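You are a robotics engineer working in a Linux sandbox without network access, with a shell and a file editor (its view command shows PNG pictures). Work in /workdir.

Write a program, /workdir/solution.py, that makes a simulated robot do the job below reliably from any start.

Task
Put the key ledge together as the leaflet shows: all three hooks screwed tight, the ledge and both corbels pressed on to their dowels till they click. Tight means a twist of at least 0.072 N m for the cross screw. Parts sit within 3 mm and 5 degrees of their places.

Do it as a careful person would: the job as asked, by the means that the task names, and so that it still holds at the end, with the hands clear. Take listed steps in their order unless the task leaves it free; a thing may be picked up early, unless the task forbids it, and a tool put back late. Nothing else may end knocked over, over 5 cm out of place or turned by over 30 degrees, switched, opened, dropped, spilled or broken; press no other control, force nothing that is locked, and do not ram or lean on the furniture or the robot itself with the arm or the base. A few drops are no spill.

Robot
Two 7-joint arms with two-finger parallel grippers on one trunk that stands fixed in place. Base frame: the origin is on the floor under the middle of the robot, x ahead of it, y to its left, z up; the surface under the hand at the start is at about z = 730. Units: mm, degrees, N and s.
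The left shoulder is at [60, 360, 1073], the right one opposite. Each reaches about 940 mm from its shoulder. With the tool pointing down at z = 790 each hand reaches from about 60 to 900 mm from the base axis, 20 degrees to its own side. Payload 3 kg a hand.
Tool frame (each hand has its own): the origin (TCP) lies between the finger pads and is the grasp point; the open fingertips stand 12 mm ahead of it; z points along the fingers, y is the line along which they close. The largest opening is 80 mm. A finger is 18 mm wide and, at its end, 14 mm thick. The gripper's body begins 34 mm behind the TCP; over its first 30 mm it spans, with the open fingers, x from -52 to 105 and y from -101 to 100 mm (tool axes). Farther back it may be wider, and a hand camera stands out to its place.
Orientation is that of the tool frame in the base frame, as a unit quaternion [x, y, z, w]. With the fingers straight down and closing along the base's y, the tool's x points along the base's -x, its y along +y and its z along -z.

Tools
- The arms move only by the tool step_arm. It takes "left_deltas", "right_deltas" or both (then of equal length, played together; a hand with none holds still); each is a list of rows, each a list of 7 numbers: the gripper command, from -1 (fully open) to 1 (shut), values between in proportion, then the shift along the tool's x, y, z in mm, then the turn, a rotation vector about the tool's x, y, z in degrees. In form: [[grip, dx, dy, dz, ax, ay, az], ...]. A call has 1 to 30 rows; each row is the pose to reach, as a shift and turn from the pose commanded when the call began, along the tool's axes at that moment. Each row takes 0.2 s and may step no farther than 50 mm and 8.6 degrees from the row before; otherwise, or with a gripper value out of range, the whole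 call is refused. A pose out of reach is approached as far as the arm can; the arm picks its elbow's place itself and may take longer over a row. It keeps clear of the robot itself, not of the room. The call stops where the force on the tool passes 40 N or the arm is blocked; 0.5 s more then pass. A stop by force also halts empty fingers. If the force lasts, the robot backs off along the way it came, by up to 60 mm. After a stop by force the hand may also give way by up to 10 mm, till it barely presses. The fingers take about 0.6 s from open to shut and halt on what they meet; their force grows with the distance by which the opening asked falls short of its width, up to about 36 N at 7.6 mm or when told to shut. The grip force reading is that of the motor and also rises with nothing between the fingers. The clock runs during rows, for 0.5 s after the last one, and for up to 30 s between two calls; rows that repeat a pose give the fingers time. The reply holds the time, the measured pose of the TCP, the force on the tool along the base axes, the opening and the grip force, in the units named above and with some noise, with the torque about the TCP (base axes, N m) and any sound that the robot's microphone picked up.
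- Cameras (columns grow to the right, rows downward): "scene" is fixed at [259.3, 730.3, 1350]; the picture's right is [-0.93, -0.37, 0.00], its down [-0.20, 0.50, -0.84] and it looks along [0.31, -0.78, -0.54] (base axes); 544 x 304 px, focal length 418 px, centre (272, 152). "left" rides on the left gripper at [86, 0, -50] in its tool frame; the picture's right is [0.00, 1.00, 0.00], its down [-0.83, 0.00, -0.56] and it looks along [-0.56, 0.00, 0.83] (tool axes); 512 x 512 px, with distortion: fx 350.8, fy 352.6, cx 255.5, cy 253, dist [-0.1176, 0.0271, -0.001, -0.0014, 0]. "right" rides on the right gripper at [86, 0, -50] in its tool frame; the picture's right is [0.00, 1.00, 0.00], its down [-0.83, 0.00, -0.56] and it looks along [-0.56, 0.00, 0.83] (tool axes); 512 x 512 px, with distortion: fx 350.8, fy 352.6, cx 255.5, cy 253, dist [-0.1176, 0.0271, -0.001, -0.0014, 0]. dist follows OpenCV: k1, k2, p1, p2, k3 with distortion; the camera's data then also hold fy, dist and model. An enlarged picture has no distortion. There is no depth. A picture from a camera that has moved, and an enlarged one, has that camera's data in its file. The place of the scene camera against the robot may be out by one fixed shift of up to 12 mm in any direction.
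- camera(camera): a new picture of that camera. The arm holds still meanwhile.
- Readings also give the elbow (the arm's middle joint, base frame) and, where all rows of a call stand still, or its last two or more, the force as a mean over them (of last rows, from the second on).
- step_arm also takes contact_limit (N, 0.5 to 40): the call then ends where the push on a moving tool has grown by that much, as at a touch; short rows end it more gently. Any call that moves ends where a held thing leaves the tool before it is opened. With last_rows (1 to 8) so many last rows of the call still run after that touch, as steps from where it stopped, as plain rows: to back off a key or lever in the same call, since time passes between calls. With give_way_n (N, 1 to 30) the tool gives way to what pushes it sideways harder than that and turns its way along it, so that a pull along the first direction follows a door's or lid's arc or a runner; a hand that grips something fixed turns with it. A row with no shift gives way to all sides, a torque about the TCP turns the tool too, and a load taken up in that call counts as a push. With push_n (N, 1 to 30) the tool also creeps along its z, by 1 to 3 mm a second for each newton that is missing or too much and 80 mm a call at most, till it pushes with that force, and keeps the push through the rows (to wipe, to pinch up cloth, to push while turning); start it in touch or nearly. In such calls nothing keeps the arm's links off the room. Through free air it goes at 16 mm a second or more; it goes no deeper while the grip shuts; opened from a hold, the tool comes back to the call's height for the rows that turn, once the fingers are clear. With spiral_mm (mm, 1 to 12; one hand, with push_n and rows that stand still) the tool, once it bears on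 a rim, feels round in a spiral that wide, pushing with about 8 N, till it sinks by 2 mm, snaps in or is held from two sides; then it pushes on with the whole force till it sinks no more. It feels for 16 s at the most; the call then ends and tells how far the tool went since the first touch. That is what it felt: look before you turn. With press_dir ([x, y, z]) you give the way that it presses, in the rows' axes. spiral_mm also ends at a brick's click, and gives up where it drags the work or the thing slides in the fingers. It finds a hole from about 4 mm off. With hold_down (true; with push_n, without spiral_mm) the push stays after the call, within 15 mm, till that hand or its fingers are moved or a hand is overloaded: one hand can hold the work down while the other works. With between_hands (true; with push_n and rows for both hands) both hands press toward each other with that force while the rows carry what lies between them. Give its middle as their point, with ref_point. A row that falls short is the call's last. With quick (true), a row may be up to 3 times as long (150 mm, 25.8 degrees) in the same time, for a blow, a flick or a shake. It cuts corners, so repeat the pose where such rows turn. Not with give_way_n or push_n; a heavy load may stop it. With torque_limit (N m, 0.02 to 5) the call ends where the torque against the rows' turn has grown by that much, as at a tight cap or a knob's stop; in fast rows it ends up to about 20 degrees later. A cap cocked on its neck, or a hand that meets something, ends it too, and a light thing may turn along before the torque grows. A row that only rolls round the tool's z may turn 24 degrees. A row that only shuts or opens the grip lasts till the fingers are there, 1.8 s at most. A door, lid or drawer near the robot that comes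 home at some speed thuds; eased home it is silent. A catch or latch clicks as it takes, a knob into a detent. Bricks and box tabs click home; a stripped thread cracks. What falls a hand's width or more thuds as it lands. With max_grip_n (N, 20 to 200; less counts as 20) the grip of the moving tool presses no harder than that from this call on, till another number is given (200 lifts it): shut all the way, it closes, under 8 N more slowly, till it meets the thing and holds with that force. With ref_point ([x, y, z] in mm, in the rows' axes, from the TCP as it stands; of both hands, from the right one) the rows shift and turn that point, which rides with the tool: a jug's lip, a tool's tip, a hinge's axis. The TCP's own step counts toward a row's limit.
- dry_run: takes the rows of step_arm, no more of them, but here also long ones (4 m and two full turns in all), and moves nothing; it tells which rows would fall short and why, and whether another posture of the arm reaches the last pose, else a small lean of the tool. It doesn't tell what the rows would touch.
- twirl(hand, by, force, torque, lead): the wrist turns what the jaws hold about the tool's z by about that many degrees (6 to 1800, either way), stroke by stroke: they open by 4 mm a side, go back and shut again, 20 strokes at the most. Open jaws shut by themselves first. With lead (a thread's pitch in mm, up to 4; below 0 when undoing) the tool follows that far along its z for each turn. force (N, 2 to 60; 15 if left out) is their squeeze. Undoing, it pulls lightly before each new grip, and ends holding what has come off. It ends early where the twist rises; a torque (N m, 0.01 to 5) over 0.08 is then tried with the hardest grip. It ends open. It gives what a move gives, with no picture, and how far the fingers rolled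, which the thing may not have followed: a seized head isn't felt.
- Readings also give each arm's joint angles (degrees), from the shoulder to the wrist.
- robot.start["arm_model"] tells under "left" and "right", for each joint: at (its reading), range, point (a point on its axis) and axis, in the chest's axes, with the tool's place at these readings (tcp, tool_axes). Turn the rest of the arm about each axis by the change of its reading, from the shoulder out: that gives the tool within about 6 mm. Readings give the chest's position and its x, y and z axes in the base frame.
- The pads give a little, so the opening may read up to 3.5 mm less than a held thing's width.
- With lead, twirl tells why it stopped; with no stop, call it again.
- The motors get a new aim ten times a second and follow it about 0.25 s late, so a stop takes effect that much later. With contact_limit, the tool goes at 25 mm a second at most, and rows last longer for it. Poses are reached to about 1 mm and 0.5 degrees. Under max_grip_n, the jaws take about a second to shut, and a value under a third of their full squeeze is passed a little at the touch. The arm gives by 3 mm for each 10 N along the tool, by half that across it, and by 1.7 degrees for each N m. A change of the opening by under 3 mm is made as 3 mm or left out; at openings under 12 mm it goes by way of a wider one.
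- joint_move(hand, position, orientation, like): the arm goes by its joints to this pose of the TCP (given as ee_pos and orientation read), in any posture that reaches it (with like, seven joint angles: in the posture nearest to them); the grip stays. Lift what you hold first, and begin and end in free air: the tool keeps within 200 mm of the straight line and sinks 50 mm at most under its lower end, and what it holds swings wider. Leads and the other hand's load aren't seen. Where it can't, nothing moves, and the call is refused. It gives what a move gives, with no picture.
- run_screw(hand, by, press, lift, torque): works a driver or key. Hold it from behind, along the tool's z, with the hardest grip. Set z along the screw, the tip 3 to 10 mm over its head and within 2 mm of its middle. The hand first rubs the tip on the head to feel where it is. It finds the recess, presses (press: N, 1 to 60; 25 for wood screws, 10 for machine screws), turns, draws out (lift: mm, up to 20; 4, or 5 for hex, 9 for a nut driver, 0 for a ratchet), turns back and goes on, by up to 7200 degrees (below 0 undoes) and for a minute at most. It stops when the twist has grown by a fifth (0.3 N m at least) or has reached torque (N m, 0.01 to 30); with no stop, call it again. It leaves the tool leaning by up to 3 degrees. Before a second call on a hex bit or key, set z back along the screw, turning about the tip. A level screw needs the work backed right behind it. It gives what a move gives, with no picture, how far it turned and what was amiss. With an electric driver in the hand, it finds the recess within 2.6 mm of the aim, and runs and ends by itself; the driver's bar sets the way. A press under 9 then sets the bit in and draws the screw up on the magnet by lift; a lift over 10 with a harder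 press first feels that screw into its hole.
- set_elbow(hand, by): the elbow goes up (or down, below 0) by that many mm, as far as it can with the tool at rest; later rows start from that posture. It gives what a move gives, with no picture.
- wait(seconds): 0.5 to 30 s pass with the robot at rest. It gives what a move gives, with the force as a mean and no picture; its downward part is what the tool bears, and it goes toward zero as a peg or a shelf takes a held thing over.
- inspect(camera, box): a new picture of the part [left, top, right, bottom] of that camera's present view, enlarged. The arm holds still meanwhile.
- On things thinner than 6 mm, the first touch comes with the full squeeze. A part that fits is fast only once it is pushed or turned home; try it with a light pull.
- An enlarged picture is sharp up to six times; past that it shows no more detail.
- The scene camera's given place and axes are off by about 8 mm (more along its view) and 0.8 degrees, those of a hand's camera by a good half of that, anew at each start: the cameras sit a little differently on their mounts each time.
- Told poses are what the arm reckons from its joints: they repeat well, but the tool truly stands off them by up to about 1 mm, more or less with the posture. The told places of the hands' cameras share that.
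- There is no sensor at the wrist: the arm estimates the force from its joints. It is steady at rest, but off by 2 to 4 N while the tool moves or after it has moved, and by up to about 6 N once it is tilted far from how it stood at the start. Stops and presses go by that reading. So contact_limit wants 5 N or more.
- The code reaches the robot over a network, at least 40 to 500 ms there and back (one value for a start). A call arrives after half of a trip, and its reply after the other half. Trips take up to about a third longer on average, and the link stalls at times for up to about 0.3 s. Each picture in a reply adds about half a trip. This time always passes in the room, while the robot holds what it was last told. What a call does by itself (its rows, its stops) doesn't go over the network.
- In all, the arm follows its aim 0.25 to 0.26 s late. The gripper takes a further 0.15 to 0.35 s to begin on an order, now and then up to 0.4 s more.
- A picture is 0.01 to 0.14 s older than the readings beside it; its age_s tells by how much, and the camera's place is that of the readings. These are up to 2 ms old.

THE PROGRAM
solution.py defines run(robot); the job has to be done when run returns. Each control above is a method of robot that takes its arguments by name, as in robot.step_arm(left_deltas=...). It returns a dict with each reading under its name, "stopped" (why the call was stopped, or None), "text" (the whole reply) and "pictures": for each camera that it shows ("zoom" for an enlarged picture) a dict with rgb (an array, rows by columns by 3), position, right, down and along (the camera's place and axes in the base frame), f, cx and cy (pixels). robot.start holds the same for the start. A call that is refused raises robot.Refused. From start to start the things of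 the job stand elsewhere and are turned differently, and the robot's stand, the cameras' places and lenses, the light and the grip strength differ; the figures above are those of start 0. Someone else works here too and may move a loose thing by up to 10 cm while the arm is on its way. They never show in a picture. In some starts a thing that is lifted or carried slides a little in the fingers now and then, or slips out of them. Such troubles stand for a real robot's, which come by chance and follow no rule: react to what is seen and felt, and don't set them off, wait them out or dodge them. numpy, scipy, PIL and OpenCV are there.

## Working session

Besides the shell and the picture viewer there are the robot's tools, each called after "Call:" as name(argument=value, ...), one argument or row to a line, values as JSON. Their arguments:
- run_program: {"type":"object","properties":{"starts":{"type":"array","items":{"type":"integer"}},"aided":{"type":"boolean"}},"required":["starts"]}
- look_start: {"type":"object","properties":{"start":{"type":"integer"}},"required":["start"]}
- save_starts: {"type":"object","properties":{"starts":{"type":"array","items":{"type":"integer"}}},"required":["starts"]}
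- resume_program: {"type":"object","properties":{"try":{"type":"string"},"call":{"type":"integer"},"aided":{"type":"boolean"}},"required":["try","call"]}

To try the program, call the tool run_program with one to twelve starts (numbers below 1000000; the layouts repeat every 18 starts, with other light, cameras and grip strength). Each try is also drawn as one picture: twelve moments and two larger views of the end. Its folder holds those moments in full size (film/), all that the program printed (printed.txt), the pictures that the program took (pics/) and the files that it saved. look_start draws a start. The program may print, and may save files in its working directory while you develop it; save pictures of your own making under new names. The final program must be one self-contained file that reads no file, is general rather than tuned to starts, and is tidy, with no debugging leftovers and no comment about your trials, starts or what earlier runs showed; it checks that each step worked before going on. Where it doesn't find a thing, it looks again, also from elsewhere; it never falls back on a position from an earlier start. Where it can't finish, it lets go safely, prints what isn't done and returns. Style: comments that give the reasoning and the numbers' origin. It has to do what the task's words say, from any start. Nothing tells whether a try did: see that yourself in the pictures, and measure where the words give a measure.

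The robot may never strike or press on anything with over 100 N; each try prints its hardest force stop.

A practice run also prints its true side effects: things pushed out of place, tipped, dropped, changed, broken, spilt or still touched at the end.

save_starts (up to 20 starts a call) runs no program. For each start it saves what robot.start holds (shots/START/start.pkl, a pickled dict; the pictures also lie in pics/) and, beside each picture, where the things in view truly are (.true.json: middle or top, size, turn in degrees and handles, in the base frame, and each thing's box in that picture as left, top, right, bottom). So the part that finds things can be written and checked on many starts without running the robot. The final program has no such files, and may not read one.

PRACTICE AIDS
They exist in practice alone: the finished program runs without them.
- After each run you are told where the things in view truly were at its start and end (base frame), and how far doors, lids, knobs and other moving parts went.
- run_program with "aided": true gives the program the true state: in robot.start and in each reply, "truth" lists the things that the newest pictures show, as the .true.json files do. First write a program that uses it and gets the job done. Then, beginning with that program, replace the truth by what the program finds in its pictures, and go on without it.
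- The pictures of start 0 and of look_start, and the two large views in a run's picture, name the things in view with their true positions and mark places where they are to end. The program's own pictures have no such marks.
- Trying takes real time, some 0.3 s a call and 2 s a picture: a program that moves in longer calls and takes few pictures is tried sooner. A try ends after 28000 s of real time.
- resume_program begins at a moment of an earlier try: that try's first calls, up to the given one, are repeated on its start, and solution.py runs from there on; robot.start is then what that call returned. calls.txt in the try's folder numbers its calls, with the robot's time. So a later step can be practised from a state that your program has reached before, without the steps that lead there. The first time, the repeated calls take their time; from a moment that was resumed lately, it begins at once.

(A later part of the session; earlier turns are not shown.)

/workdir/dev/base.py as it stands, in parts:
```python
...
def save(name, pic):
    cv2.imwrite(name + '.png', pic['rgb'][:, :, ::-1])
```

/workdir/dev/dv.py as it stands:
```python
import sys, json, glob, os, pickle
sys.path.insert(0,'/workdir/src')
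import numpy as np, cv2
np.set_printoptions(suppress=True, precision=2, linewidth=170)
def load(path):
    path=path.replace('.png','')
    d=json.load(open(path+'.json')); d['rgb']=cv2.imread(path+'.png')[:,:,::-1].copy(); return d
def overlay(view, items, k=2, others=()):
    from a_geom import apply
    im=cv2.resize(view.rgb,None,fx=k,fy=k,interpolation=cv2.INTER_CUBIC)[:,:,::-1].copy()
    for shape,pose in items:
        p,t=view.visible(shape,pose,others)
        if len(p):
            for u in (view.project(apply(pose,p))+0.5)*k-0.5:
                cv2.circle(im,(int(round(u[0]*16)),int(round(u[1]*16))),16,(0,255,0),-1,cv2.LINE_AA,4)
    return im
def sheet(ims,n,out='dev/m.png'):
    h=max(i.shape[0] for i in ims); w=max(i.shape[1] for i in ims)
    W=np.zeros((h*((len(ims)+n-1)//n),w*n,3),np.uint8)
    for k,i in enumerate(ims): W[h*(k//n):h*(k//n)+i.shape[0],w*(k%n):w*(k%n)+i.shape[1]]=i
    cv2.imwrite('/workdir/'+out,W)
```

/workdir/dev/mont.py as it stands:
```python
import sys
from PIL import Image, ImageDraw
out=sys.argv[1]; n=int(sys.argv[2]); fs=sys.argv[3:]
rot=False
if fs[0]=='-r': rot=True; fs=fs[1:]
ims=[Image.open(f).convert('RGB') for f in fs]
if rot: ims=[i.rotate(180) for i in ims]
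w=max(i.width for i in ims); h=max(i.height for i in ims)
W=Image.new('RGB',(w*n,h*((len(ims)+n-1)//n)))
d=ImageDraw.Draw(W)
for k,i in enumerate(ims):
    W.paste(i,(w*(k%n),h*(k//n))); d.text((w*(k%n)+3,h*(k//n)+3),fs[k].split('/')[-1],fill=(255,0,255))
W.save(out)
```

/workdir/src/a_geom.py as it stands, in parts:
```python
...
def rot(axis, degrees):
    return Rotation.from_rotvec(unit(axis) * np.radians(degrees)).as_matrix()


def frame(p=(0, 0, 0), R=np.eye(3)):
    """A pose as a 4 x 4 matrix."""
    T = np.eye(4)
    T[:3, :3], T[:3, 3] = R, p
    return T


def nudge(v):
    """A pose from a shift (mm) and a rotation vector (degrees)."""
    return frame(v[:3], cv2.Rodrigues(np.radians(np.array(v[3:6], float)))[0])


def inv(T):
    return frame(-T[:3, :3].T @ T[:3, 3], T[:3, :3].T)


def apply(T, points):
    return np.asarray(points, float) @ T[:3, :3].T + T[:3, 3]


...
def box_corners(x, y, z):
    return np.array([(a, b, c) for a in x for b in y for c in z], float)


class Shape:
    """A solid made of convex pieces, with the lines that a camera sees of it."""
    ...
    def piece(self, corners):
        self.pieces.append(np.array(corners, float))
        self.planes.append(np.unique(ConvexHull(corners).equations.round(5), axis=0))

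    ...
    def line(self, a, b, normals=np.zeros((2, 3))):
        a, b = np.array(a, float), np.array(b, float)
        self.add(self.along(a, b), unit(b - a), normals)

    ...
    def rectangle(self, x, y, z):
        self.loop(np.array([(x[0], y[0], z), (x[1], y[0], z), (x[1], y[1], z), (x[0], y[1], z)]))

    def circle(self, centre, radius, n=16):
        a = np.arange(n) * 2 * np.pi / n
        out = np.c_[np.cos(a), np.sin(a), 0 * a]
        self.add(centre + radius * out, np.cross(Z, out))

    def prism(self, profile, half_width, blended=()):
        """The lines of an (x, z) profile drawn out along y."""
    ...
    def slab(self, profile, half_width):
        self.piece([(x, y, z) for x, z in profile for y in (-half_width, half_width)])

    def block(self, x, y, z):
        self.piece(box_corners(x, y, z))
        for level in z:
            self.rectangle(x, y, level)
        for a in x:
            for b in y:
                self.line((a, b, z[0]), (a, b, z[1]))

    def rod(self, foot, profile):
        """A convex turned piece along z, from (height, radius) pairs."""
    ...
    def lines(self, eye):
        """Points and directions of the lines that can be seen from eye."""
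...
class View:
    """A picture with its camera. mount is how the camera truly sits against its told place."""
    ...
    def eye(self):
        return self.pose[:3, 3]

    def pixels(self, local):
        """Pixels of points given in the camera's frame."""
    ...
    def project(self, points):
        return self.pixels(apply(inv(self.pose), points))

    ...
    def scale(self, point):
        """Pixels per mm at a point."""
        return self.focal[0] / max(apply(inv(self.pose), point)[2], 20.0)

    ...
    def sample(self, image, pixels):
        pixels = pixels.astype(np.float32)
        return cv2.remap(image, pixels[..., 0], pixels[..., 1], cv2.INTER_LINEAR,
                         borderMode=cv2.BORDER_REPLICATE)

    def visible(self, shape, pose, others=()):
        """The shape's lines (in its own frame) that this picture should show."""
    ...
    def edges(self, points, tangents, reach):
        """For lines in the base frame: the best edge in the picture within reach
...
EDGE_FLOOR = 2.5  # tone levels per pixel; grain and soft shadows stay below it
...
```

View /workdir/dev/mR.png

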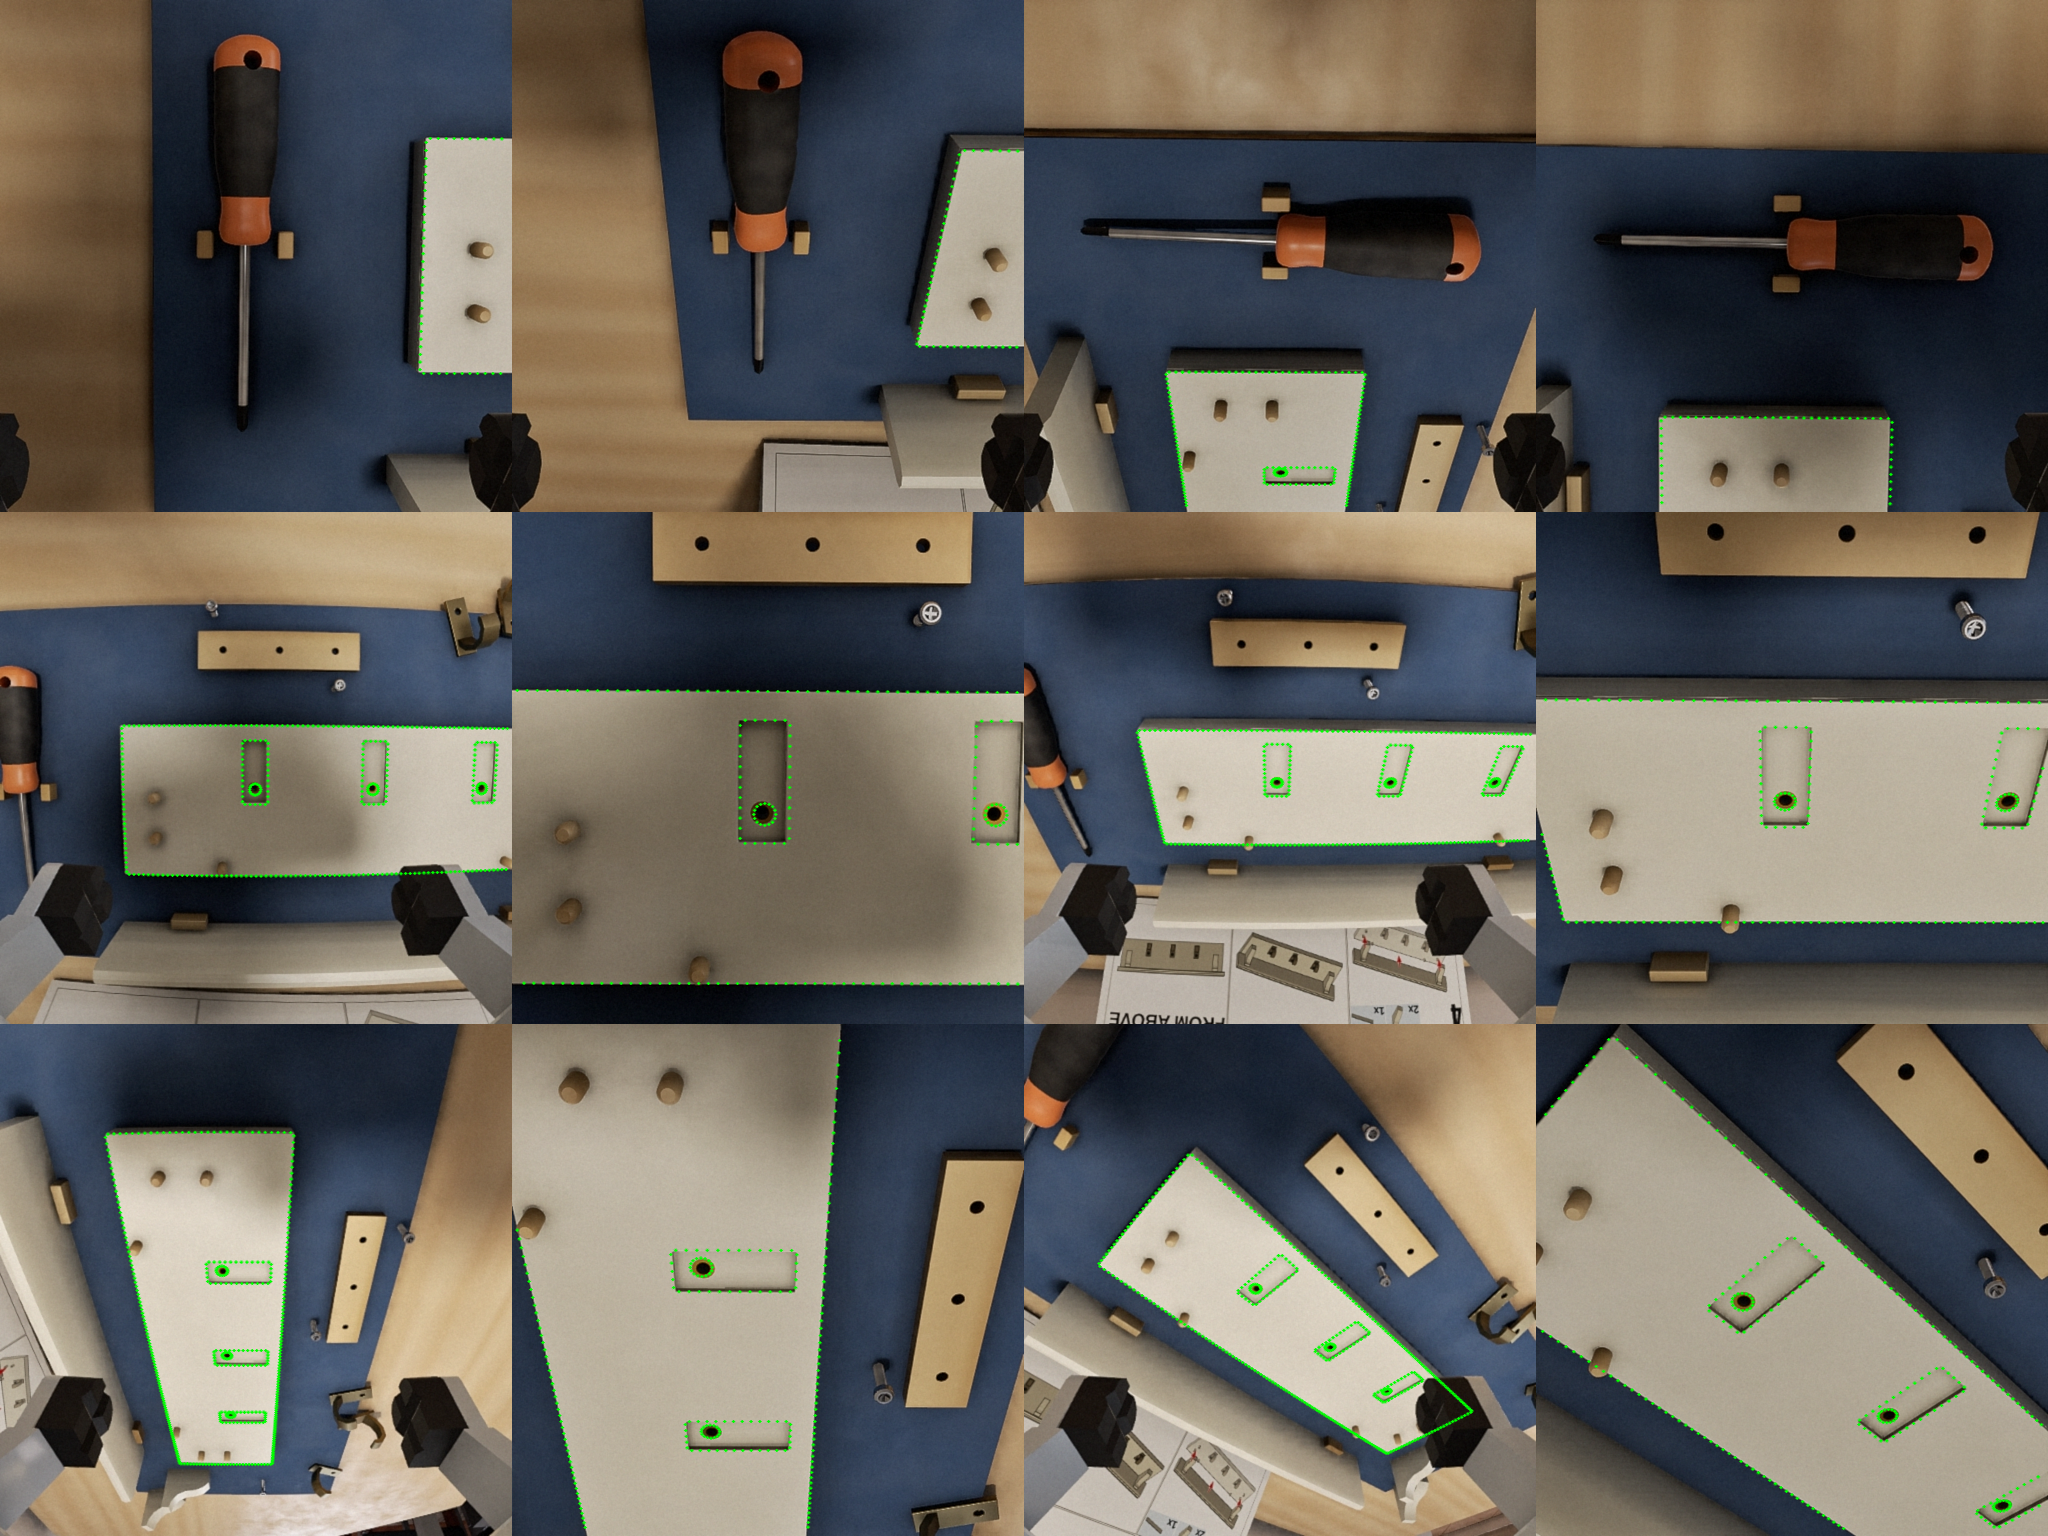

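```bash
cd /workdir; cat >> dev/dv.py <<'E'

def shapefit(views, make, s0, sslack, state, x0, xslack, reaches, perview=(0.5,0.05), others=(), focal=False):
    """dev only: fit shape parameters s, pose/mount parameters x and a small per-view camera error."""
    from a_geom import apply, inv, nudge, EDGE_FLOOR
    from scipy.spatial import cKDTree
    ns,nx=len(s0),len(x0); n=ns+nx+6*len(views)+1
    z=np.r_[s0,x0,np.zeros(6*len(views)+1)].astype(float); z0=z.copy()
    stiff=1/np.r_[sslack,xslack,np.tile([perview[0]]*3+[perview[1]]*3,len(views)),3 if focal else 1e-4]**2
    f0=[v.focal.copy() for v in views]
    for reach_mm in reaches:
        H=np.diag(stiff); g=stiff*(z0-z); hits=tot=0; rs=[]
        shapes=[make(z[:ns])]+[make(z[:ns]+d) for d in 0.01*np.eye(ns)]
        for vi,view in enumerate(views):
            o=ns+nx+6*vi
            def st(z):
                pose,cam=state(z[ns:ns+nx],view); view.focal=f0[vi]*(1+z[-1]/100); return pose,cam@nudge(z[o:o+6])
            pose,cam=st(z); view.mount=inv(view.told)@cam; view.fitpose=pose
            p,t=view.visible(shapes[0],pose,others)
            if len(p)<4: continue
            w=apply(pose,p); sc=view.scale(w.mean(0)); reach=max(reach_mm*sc,1.8)
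            found,ac,stg=view.edges(w,t@pose[:3,:3].T,reach); at=view.project(w); miss=((found-at)*ac).sum(1)
            J=np.zeros((len(p),n)); eye=apply(inv(pose),view.eye)
            for k in range(ns):
                q,_=shapes[k+1].lines(eye); d,i=cKDTree(q).query(p)
                J[:,k]=((view.project(apply(pose,q[i]))-at)*ac).sum(1)/0.01*(d<0.05)
            for k in list(range(ns,ns+nx))+list(range(o,o+6))+[n-1]:
                zz=z.copy(); zz[k]+=0.01; pk,ck=st(zz)
                J[:,k]=((view.pixels(apply(inv(ck)@pk,p))-at)*ac).sum(1)/0.01
            st(z)
            wt=np.clip((stg-0.6*EDGE_FLOOR)/(2*EDGE_FLOOR),0,1)/(1+(miss/(0.4*reach))**2)/max(1.0,0.3*reach)**2
            H+=J.T@(J*wt[:,None]); g+=J.T@(miss*wt); hits+=((stg>EDGE_FLOOR)&(abs(miss)<1.2)).sum(); tot+=len(p); rs+=list(abs(miss[stg>EDGE_FLOOR]))
        z+=np.linalg.solve(H,g)
    print('share',round(hits/tot,2),'median px',round(np.median(rs),2),'focal%',round(z[-1],2))
    return z[:ns],z[ns:ns+nx],z[ns+nx:-1].reshape(-1,6),np.sqrt(np.diag(np.linalg.inv(H)))[:ns+nx]
E
cat > dev/a4.py <<'E'
from dv import *
from a_geom import *
P='runs/004_start0/pics/'
names='top px0 px1 pw ix pitch floor r dx0 dx1 dy lx ly dr dh tipr cham'.split()
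def board(q):
    top,px0,px1,pw,ix,pitch,floor,r,dx0,dx1,dy,lx,ly,dr,dh,tipr,cham=q
    s=Shape(3.1)
    s.piece(box_corners((-60,60),(-200,200),(0,top-floor-0.5)))
    s.rectangle((-60,60),(-200,200),top)
    s.rectangle((-60,60),(-200,200),0)
    for y in (-pitch,0,pitch):
        s.rectangle((px0,px1),(y-pw,y+pw),top)
        s.circle((ix,y,top-floor),r)
    for sg in (1,-1):
        for x,y in ((dx0,dy),(dx1,dy),(lx,ly)):
            s.rod(np.array([x,sg*y,top]),[(0,dr),(dh-cham,dr),(dh,tipr)])
            s.circle((x,sg*y,top+dh),tipr,8)
    return s
q0=[18,-48.5,1.5,10,-10,95,3,4.5,-3,29,174,52,122,4,13,2.5,2.5]
for hand,files in [('L',['003_left','004_zoom','007_left','008_zoom','010_left','011_zoom','013_left','014_zoom','017_left','018_zoom','020_left','021_zoom','024_left','025_zoom','027_left','028_zoom','030_left','031_zoom','037_left','080_left','079_zoom','047_zoom','065_zoom']),('R',['086_zoom','088_zoom','091_zoom','093_zoom','101_right','102_zoom','104_right','105_zoom','108_right','109_zoom','111_right','112_zoom','115_right','116_zoom','121_zoom'])]:
  for focal in (False,True):
    views=[View(load(P+f),np.eye(4)) for f in files]
    st=lambda x,v:(frame((645+x[0],-33+x[1],738+x[2]),rot(Z,x[3])),v.told@nudge(x[4:]))
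    q,x,pv,sd=shapefit(views,board,q0,[1.5]*len(q0),st,np.r_[0,0,0,0,np.load(f'dev/mount{hand}.npy')],[5,5,5,1,5,5,8,1,1,1],[4,3,2,2,1.5,1,1,.7,.7,.5],focal=focal)
    print(hand,dict(zip(names,map(float,q.round(2)))));print(x); print(sd)
    if not focal:
        print(pv); np.save(f'dev/mount{hand}.npy',x[4:])
        sheet([overlay(v,[(board(q),v.fitpose)],2) for v,f in zip(views,files) if f in ('014_zoom','079_zoom','047_zoom','065_zoom','109_zoom','121_zoom')],2,f'dev/m{hand}.png')
E
time python3 dev/a4.py
```

```text
share 0.92 median px 0.11 focal% 0.0
L {'top': 18.4, 'px0': -48.68, 'px1': 0.79, 'pw': 9.8, 'ix': -9.98, 'pitch': 94.97, 'floor': 2.54, 'r': 3.62, 'dx0': -3.93, 'dx1': 28.05, 'dy': 171.89, 'lx': 52.08, 'ly': 119.88, 'dr': 4.02, 'dh': 12.3, 'tipr': 2.4, 'cham': 1.03}
[-0.71 -0.46 -0.57 -0.1  -2.02  0.65 12.02  0.14 -0.02 -0.15]
[0.06 0.04 0.04 0.02 0.04 0.03 0.06 0.03 0.04 0.04 0.04 0.04 0.05 0.02 0.05 0.03 0.23 0.19 0.13 0.51 0.08 0.26 0.3  0.45 0.02 0.05 0.07]
[[ 0.01  0.56 -0.7  -0.02 -0.   -0.03]
 [-0.18 -0.39  0.62  0.03 -0.01  0.05]
 [ 0.21  0.28  0.28 -0.02  0.02 -0.  ]
 [-0.07  0.16 -0.18 -0.04 -0.01  0.  ]
 [ 0.03 -0.04  0.18  0.   -0.02  0.03]
 [-0.09 -0.18 -0.14 -0.02  0.04  0.  ]
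 [-0.04 -0.33  0.38  0.03 -0.02  0.02]
 [ 0.17 -0.32 -0.21  0.02  0.01  0.  ]
 [-0.05 -0.06  0.08 -0.   -0.02  0.06]
 [ 0.03 -0.31 -0.1  -0.   -0.01  0.  ]
 [ 0.42 -0.06  0.04  0.01  0.03 -0.07]
 [-0.18  0.11  0.34  0.01  0.   -0.03]
 [-0.01  0.09 -0.12  0.02  0.04 -0.06]
 [-0.08 -0.09 -0.2   0.    0.03 -0.06]
 [ 0.47 -0.25 -0.15 -0.01  0.05 -0.05]
 [-0.38  0.1  -0.16  0.02  0.01 -0.03]
 [ 0.23  0.39  0.22 -0.03  0.    0.02]
 [-0.05  0.16 -0.24 -0.01 -0.01  0.04]
 [ 0.03 -0.02  0.07  0.01  0.    0.  ]
 [-0.21 -0.11  0.09  0.02 -0.02  0.05]
 [ 0.04  0.26 -0.05  0.   -0.07  0.05]
 [-0.07 -0.45 -0.34 -0.01 -0.    0.  ]
 [-0.25  0.51  0.29 -0.02 -0.02 -0.01]]
share 0.92 median px 0.11 focal% 0.1
L {'top': 18.4, 'px0': -48.68, 'px1': 0.79, 'pw': 9.8, 'ix': -9.98, 'pitch': 94.97, 'floor': 2.53, 'r': 3.61, 'dx0': -3.93, 'dx1': 28.05, 'dy': 171.89, 'lx': 52.08, 'ly': 119.88, 'dr': 4.02, 'dh': 12.3, 'tipr': 2.4, 'cham': 1.05}
[-0.7  -0.47 -0.56 -0.09 -2.04  0.59 11.79  0.12 -0.01 -0.15]
[0.06 0.04 0.04 0.02 0.04 0.03 0.06 0.03 0.04 0.04 0.04 0.04 0.05 0.02 0.05 0.03 0.23 0.19 0.13 0.51 0.08 0.26 0.31 0.52 0.02 0.05 0.07]
share 0.95 median px 0.13 focal% 0.0
R {'top': 18.36, 'px0': -48.65, 'px1': 0.79, 'pw': 9.72, 'ix': -10.98, 'pitch': 94.85, 'floor': 2.68, 'r': 2.78, 'dx0': -3.92, 'dx1': 28.09, 'dy': 171.99, 'lx': 52.14, 'ly': 120.0, 'dr': 3.95, 'dh': 12.34, 'tipr': 2.52, 'cham': 0.09}
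[ 0.12 -0.77  1.66  0.11 -0.58  4.72  5.48  0.02  0.6  -0.45]
[0.08 0.06 0.05 0.02 0.05 0.04 0.09 0.03 0.06 0.07 0.05 0.08 0.07 0.03 0.09 0.04 0.32 0.27 0.19 0.63 0.08 0.3  0.36 0.56 0.03 0.05 0.07]
[[ 0.33  0.17 -0.13 -0.02  0.03 -0.02]
 [-0.4   0.3  -0.02 -0.02 -0.01 -0.01]
 [-0.35 -0.1  -0.13 -0.   -0.03 -0.03]
 [ 0.52  0.05  0.29  0.    0.02 -0.03]
 [ 0.63  0.14  0.69  0.    0.05  0.01]
 [ 0.81 -0.28  0.54  0.02  0.06 -0.01]
 [-0.14  0.24 -0.08 -0.01 -0.    0.  ]
 [-0.21  0.09 -0.19 -0.01 -0.02  0.01]
 [-0.37  0.02 -0.13 -0.04  0.01 -0.06]
 [-0.18  0.06 -0.57 -0.03 -0.01 -0.02]
 [-0.49 -0.06  0.09 -0.01 -0.05  0.05]
 [ 0.13  0.03 -0.38 -0.05 -0.05  0.03]
 [-0.23 -0.03  0.66  0.07 -0.02  0.04]
 [-0.44 -0.29  0.37  0.08  0.01  0.03]
 [ 0.39 -0.33 -1.01  0.01  0.01  0.  ]]
share 0.94 median px 0.13 focal% 0.07
R {'top': 18.35, 'px0': -48.65, 'px1': 0.79, 'pw': 9.72, 'ix': -10.98, 'pitch': 94.85, 'floor': 2.67, 'r': 2.78, 'dx0': -3.92, 'dx1': 28.09, 'dy': 171.99, 'lx': 52.13, 'ly': 119.99, 'dr': 3.96, 'dh': 12.5, 'tipr': 2.53, 'cham': 0.39}
[ 0.12 -0.77  1.67  0.11 -0.58  4.68  5.27  0.01  0.6  -0.45]
[0.08 0.06 0.05 0.02 0.05 0.04 0.09 0.03 0.06 0.07 0.05 0.08 0.07 0.03 0.11 0.04 0.34 0.27 0.19 0.63 0.08 0.3  0.37 0.71 0.04 0.05 0.07]
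real	0m42.437s
user	1m19.421s
sys	0m0.235s
```

View /workdir/dev/mL.png

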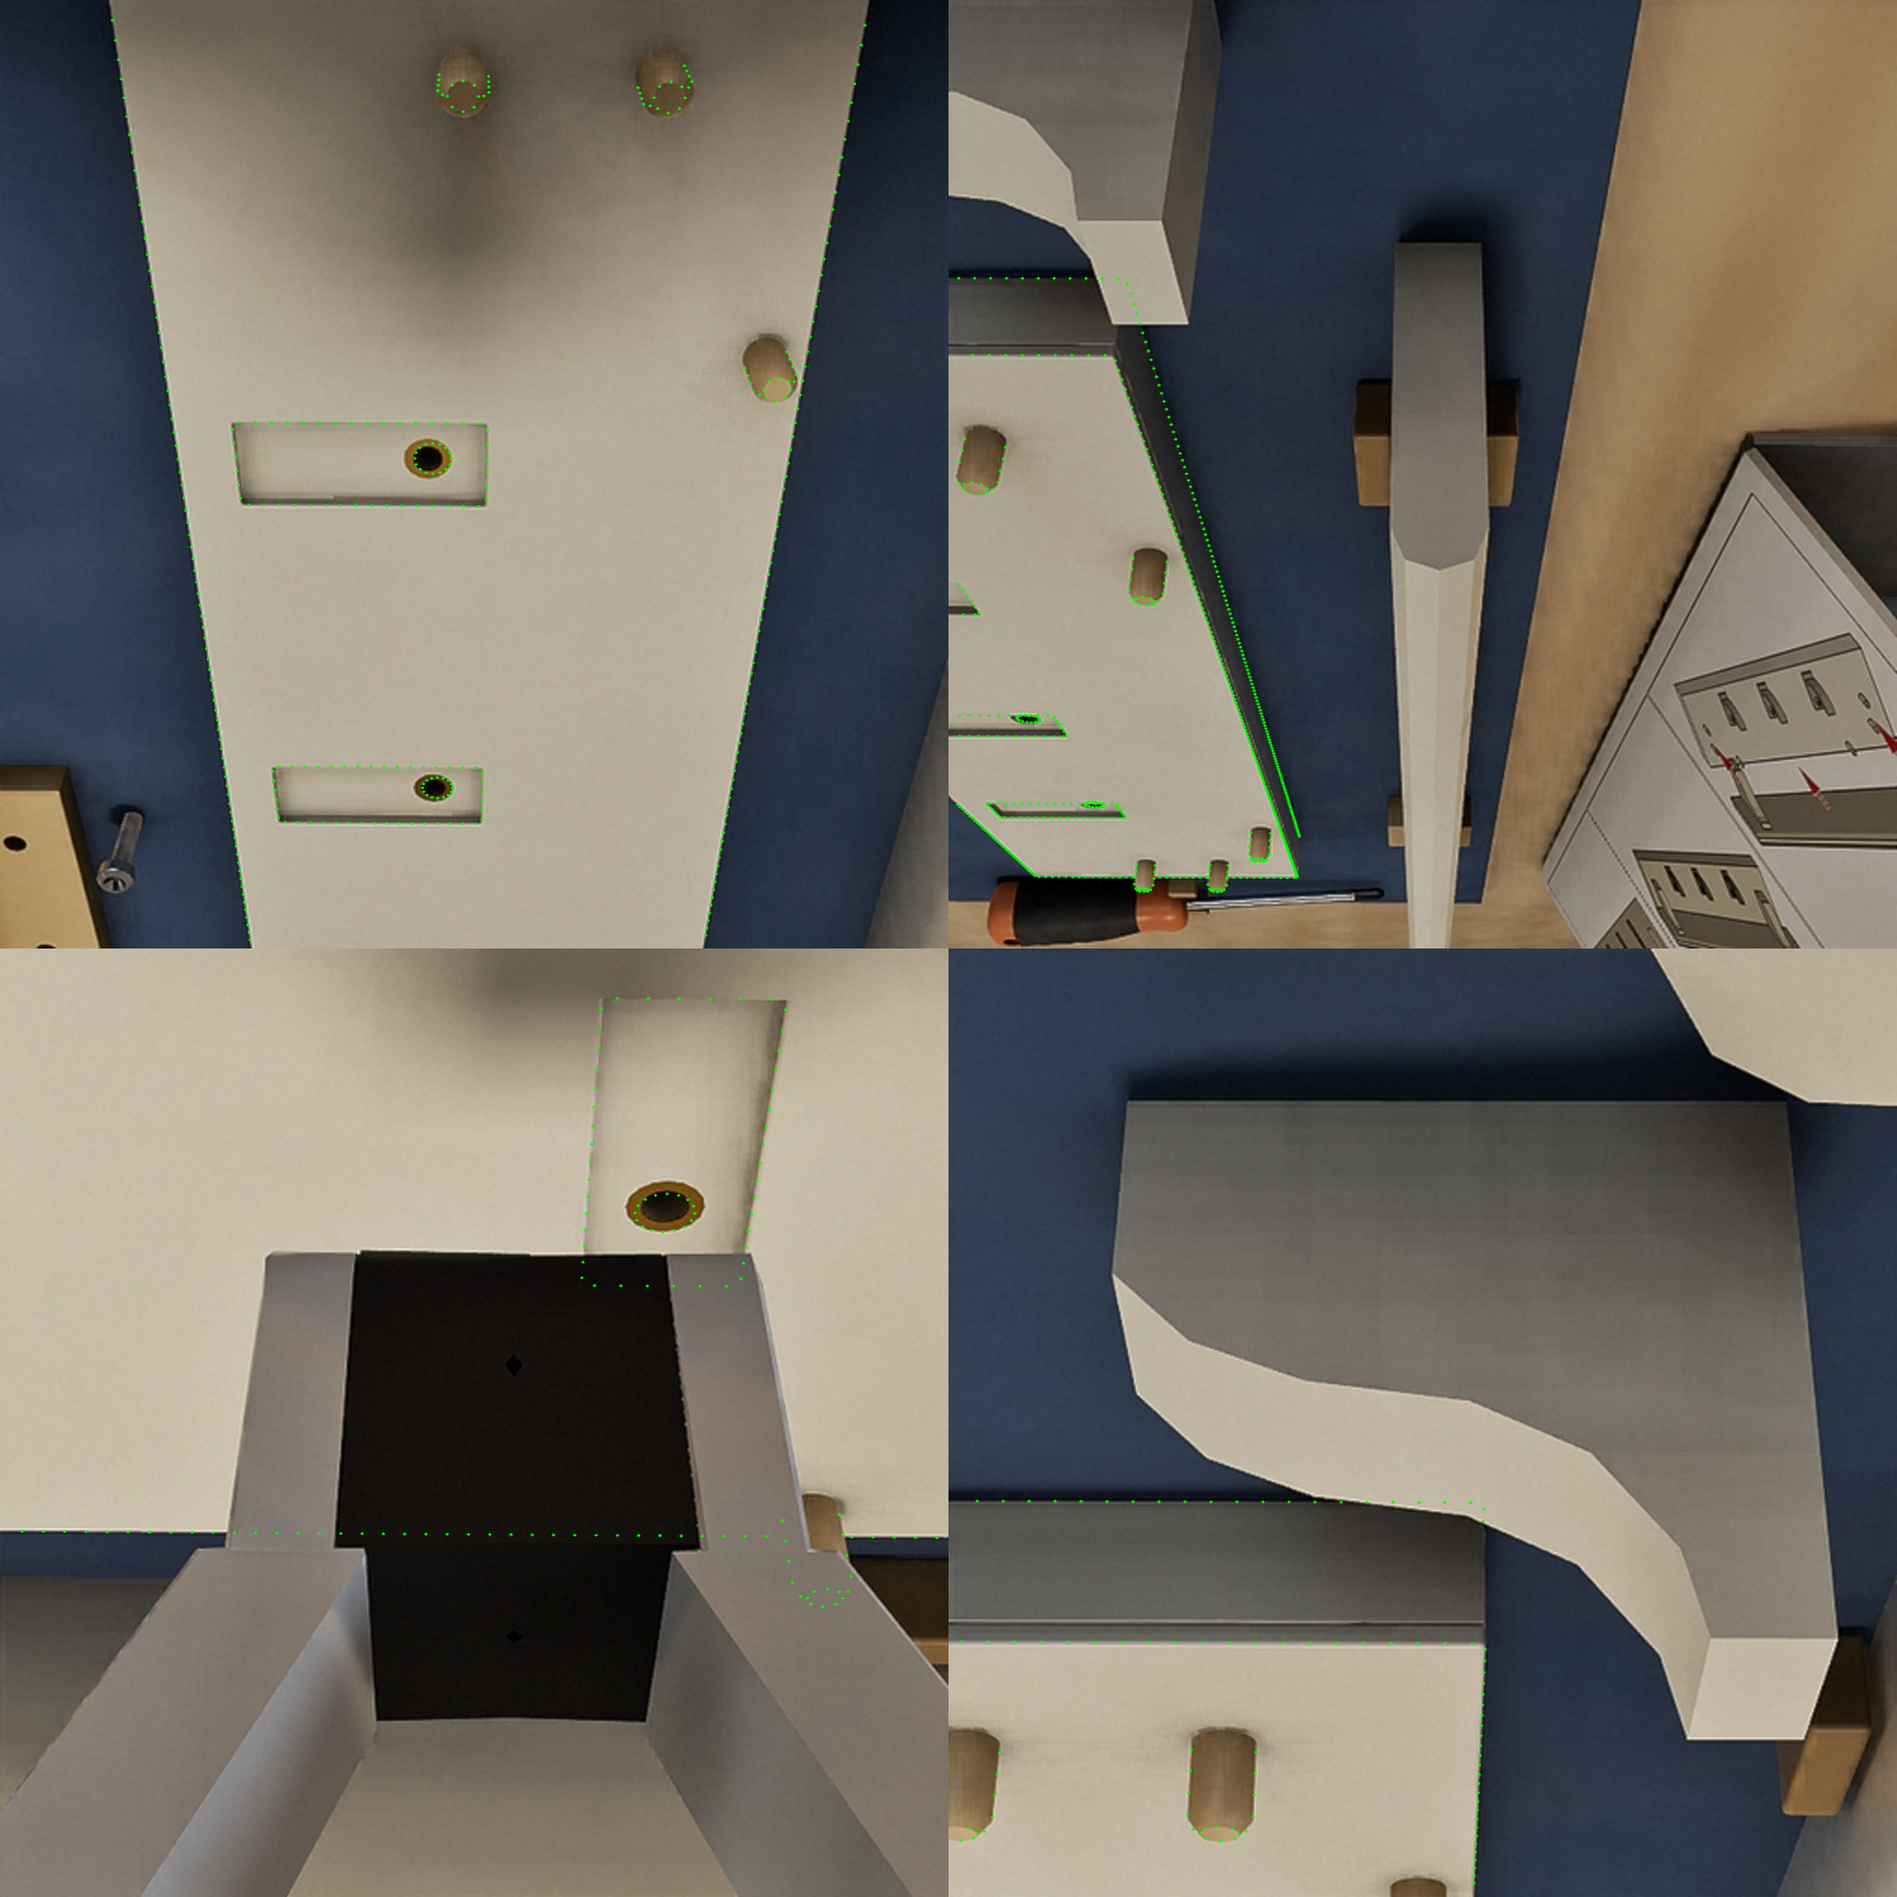

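```bash
cd /workdir; cat > dev/a5.py <<'E'
from dv import *
from a_geom import *
P='runs/004_start0/pics/'
mL=nudge(np.load('dev/mountL.npy')); mR=nudge(np.load('dev/mountR.npy'))
def side(f,mount,pose,y,x0,x1,z0,z1,res=0.08):
    v=View(load(P+f),mount)
    xs=np.arange(x0,x1,res); zs=np.arange(z1,z0,-res)
    XX,ZZ=np.meshgrid(xs,zs); W=apply(pose,np.stack([XX,np.full_like(XX,y),ZZ],-1))
    im=v.sample(v.rgb,v.project(W)); im=(255*(im/255.)**0.55).astype(np.uint8)[:,:,::-1].copy()
    for x in range(int(np.ceil(x0/5)*5),int(x1),5):
        u=int((x-x0)/res); cv2.line(im,(u,0),(u,im.shape[0]),(0,200,0) if x%10==0 else (0,100,0),1); cv2.putText(im,str(x),(u+2,12),0,0.4,(255,255,255))
    for z in range(int(np.ceil(z0/5)*5),int(z1),5):
        u=int((z1-z)/res); cv2.line(im,(0,u),(im.shape[1],u),(0,200,0) if z%10==0 else (0,100,0),1); cv2.putText(im,str(z),(2,u-2),0,0.4,(255,255,255))
    return im
off=np.array([-0.7,-0.45,-0.4])
H=frame(np.array([504,221,738])+off,rot(Z,154)); C=frame(np.array([701,232,738])+off)
sheet([side('057_zoom',mL,H,8,-30,30,-5,45),side('061_zoom',mL,H,-8,-30,30,-5,45),side('065_zoom',mL,C,10,-35,35,-5,60,0.09),side('075_zoom',mL,C,-10,-35,35,-5,60,0.09)],2)
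E
python3 dev/a5.py
```

```text
(no output)
```

View /workdir/dev/m.png

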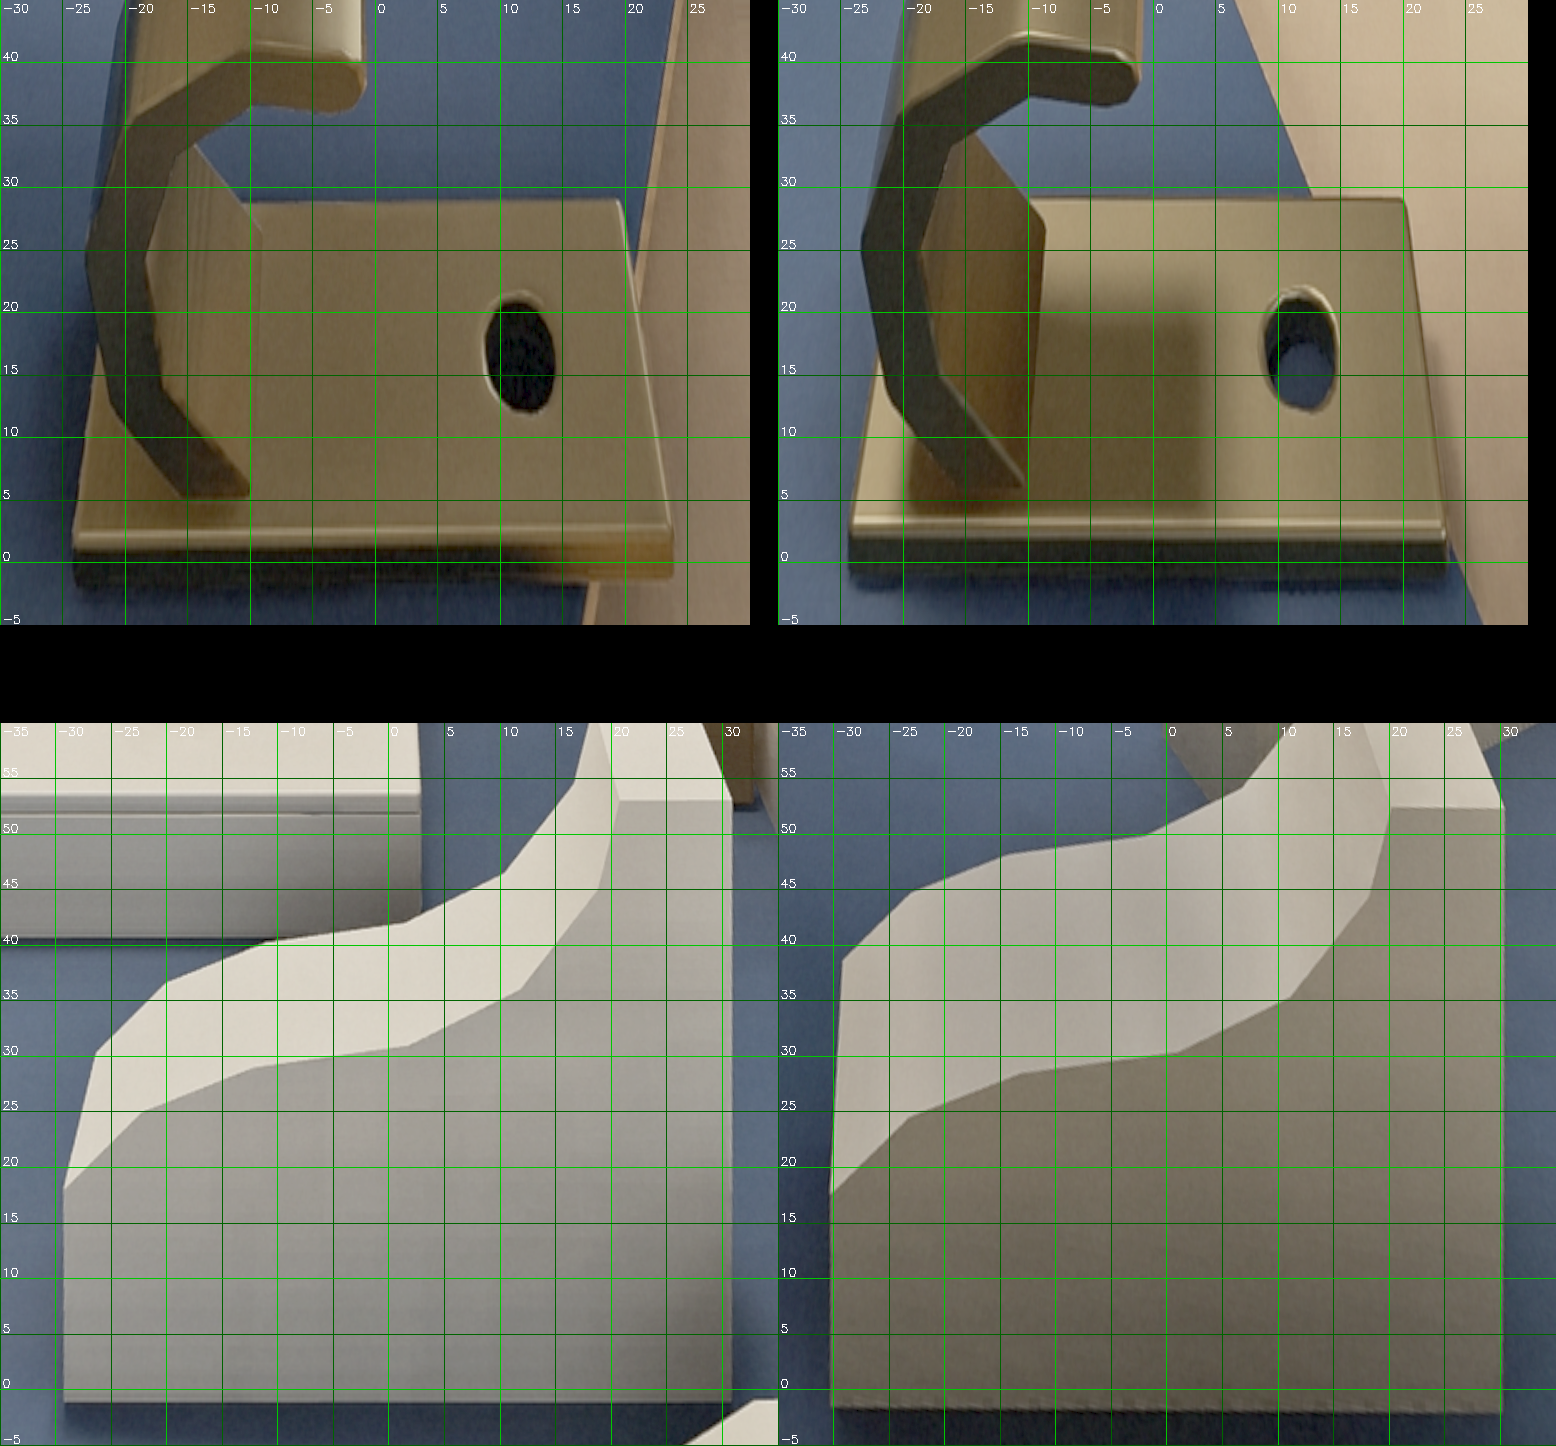

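```bash
cd /workdir; cat > dev/a6.py <<'E'
from dv import *
from a_geom import *
P='runs/004_start0/pics/'; P3='runs/003_start0/pics/'
mL=nudge(np.load('dev/mountL.npy')); mR=nudge(np.load('dev/mountR.npy'))
def hook(q):
    t,hw,hx,hr=q[:4]; o=q[4:]
    outer=[(o[0],t)]+[tuple(o[1+2*i:3+2*i]) for i in range(6)]
    inner=[(o[13],t)]+[tuple(o[14+2*i:16+2*i]) for i in range(6)]
    s=Shape(1.53)
    s.block((-24,24),(-9,9),(0,t)); s.circle((hx,0,t),hr)
    ring=outer+inner[::-1]
    s.prism(ring,hw,blended=[1,2,3,4,5,6,7,8,9,10,11,12])
    for i in range(6): s.slab([outer[i],outer[i+1],inner[i+1],inner[i]],hw)
    return s
q0=np.r_[4,7,14,3, -15.5,-21.5,10.5,-23.3,23.5,-20,34,-10.5,40,-2.5,39,-1,37, -10.3,-17,13.3,-18.5,23,-16.3,31,-10,35.5,-4,34.7,-2,35.3]
views=[View(load(f),mL) for f in [P+'052_zoom',P+'054_zoom',P+'057_zoom',P+'061_zoom',P+'063_zoom',P3+'019_zoom']]
st=lambda x,v:(frame((504+x[0],221+x[1],738+x[2]),rot(Z,154+x[3])),v.told@mL)
q,x,pv,sd=shapefit(views,hook,q0,[.7]*len(q0),st,np.zeros(4),[3,3,3,2],[2,2,1.5,1,1,.7,.7,.5,.5,.5])
print(q,x);print(sd);print(pv)
sheet([overlay(v,[(hook(q),v.fitpose)],1) for v in views],3)
def screw(q):
    r,hr,h0,h1,tr,rr=q
    s=Shape(0.83)
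    s.rod(np.zeros(3),[(0,r),(h0,r)]); s.rod(np.zeros(3),[(h0,hr),(h1,hr),(q_top,tr)])
    s.circle((0,0,0),r-0.1,12); s.circle((0,0,h0),hr); s.circle((0,0,h1),hr); s.circle((0,0,q_top),tr); s.circle((0,0,q_top),rr)
    return s
q_top=22
views=[View(load(f),mR) for f in [P+'118_zoom',P3+'016_zoom',P+'105_zoom',P+'109_zoom']]
st=lambda x,v:(frame((494+x[0],-161+x[1],738+x[2])),v.told@mR)
q,x,pv,sd=shapefit(views,screw,[2.5,4.7,18,21,3.7,2.9],[.7]*6,st,[0,-0.8,1.5],[3,3,3],[2,2,1.5,1,1,.7,.7,.5,.5,.3,.3])
print(q,x);print(sd);print(pv)
sheet([overlay(v,[(screw(q),v.fitpose)],1) for v in views[:2]],3,'dev/m2.png')
E
python3 dev/a6.py; python3 dev/mont.py dev/m3.png 1 dev/m.png dev/m2.png
```

```text
share 0.82 median px 0.45 focal% -0.0
[  3.97   7.02  13.31   3.23 -15.3  -21.32  11.38 -23.7   24.   -20.44  34.87 -10.87  40.84  -2.05  39.91  -0.57  37.28 -10.09 -17.17  13.71 -18.62  23.78 -16.26  32.06
  -9.73  36.35  -3.53  35.51  -1.34  36.36] [ 0.43 -0.76 -2.85 -0.31]
[0.04 0.01 0.03 0.02 0.19 0.12 0.29 0.05 0.2  0.08 0.11 0.16 0.09 0.16 0.11 0.04 0.11 0.04 0.11 0.22 0.07 0.26 0.12 0.18 0.25 0.14 0.6  0.16 0.19 0.22 0.21 0.21 0.24
 0.03]
[[ 0.14 -1.51 -0.37  0.03  0.02 -0.01]
 [ 0.03 -0.28 -1.18  0.01 -0.02 -0.03]
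 [-0.95 -0.62 -0.28  0.01 -0.02 -0.01]
 [ 0.58 -1.33 -0.06 -0.03  0.06  0.03]
 [ 0.67  0.09 -1.16  0.06 -0.01  0.04]
 [-0.46 -0.38 -0.28  0.03  0.01  0.01]]
share 0.7 median px 0.41 focal% -0.0
[ 2.59  4.64 17.56 20.83  3.77  2.94] [ 4.51  0.06 -2.45]
[0.02 0.02 0.05 0.05 0.03 0.02 0.51 0.36 0.49]
[[-0.37 -0.83 -0.38  0.03  0.01  0.04]
 [ 0.36  0.87 -0.16 -0.02  0.04  0.02]
 [ 0.    0.    0.    0.    0.    0.  ]
 [ 0.    0.    0.    0.    0.    0.  ]]
```

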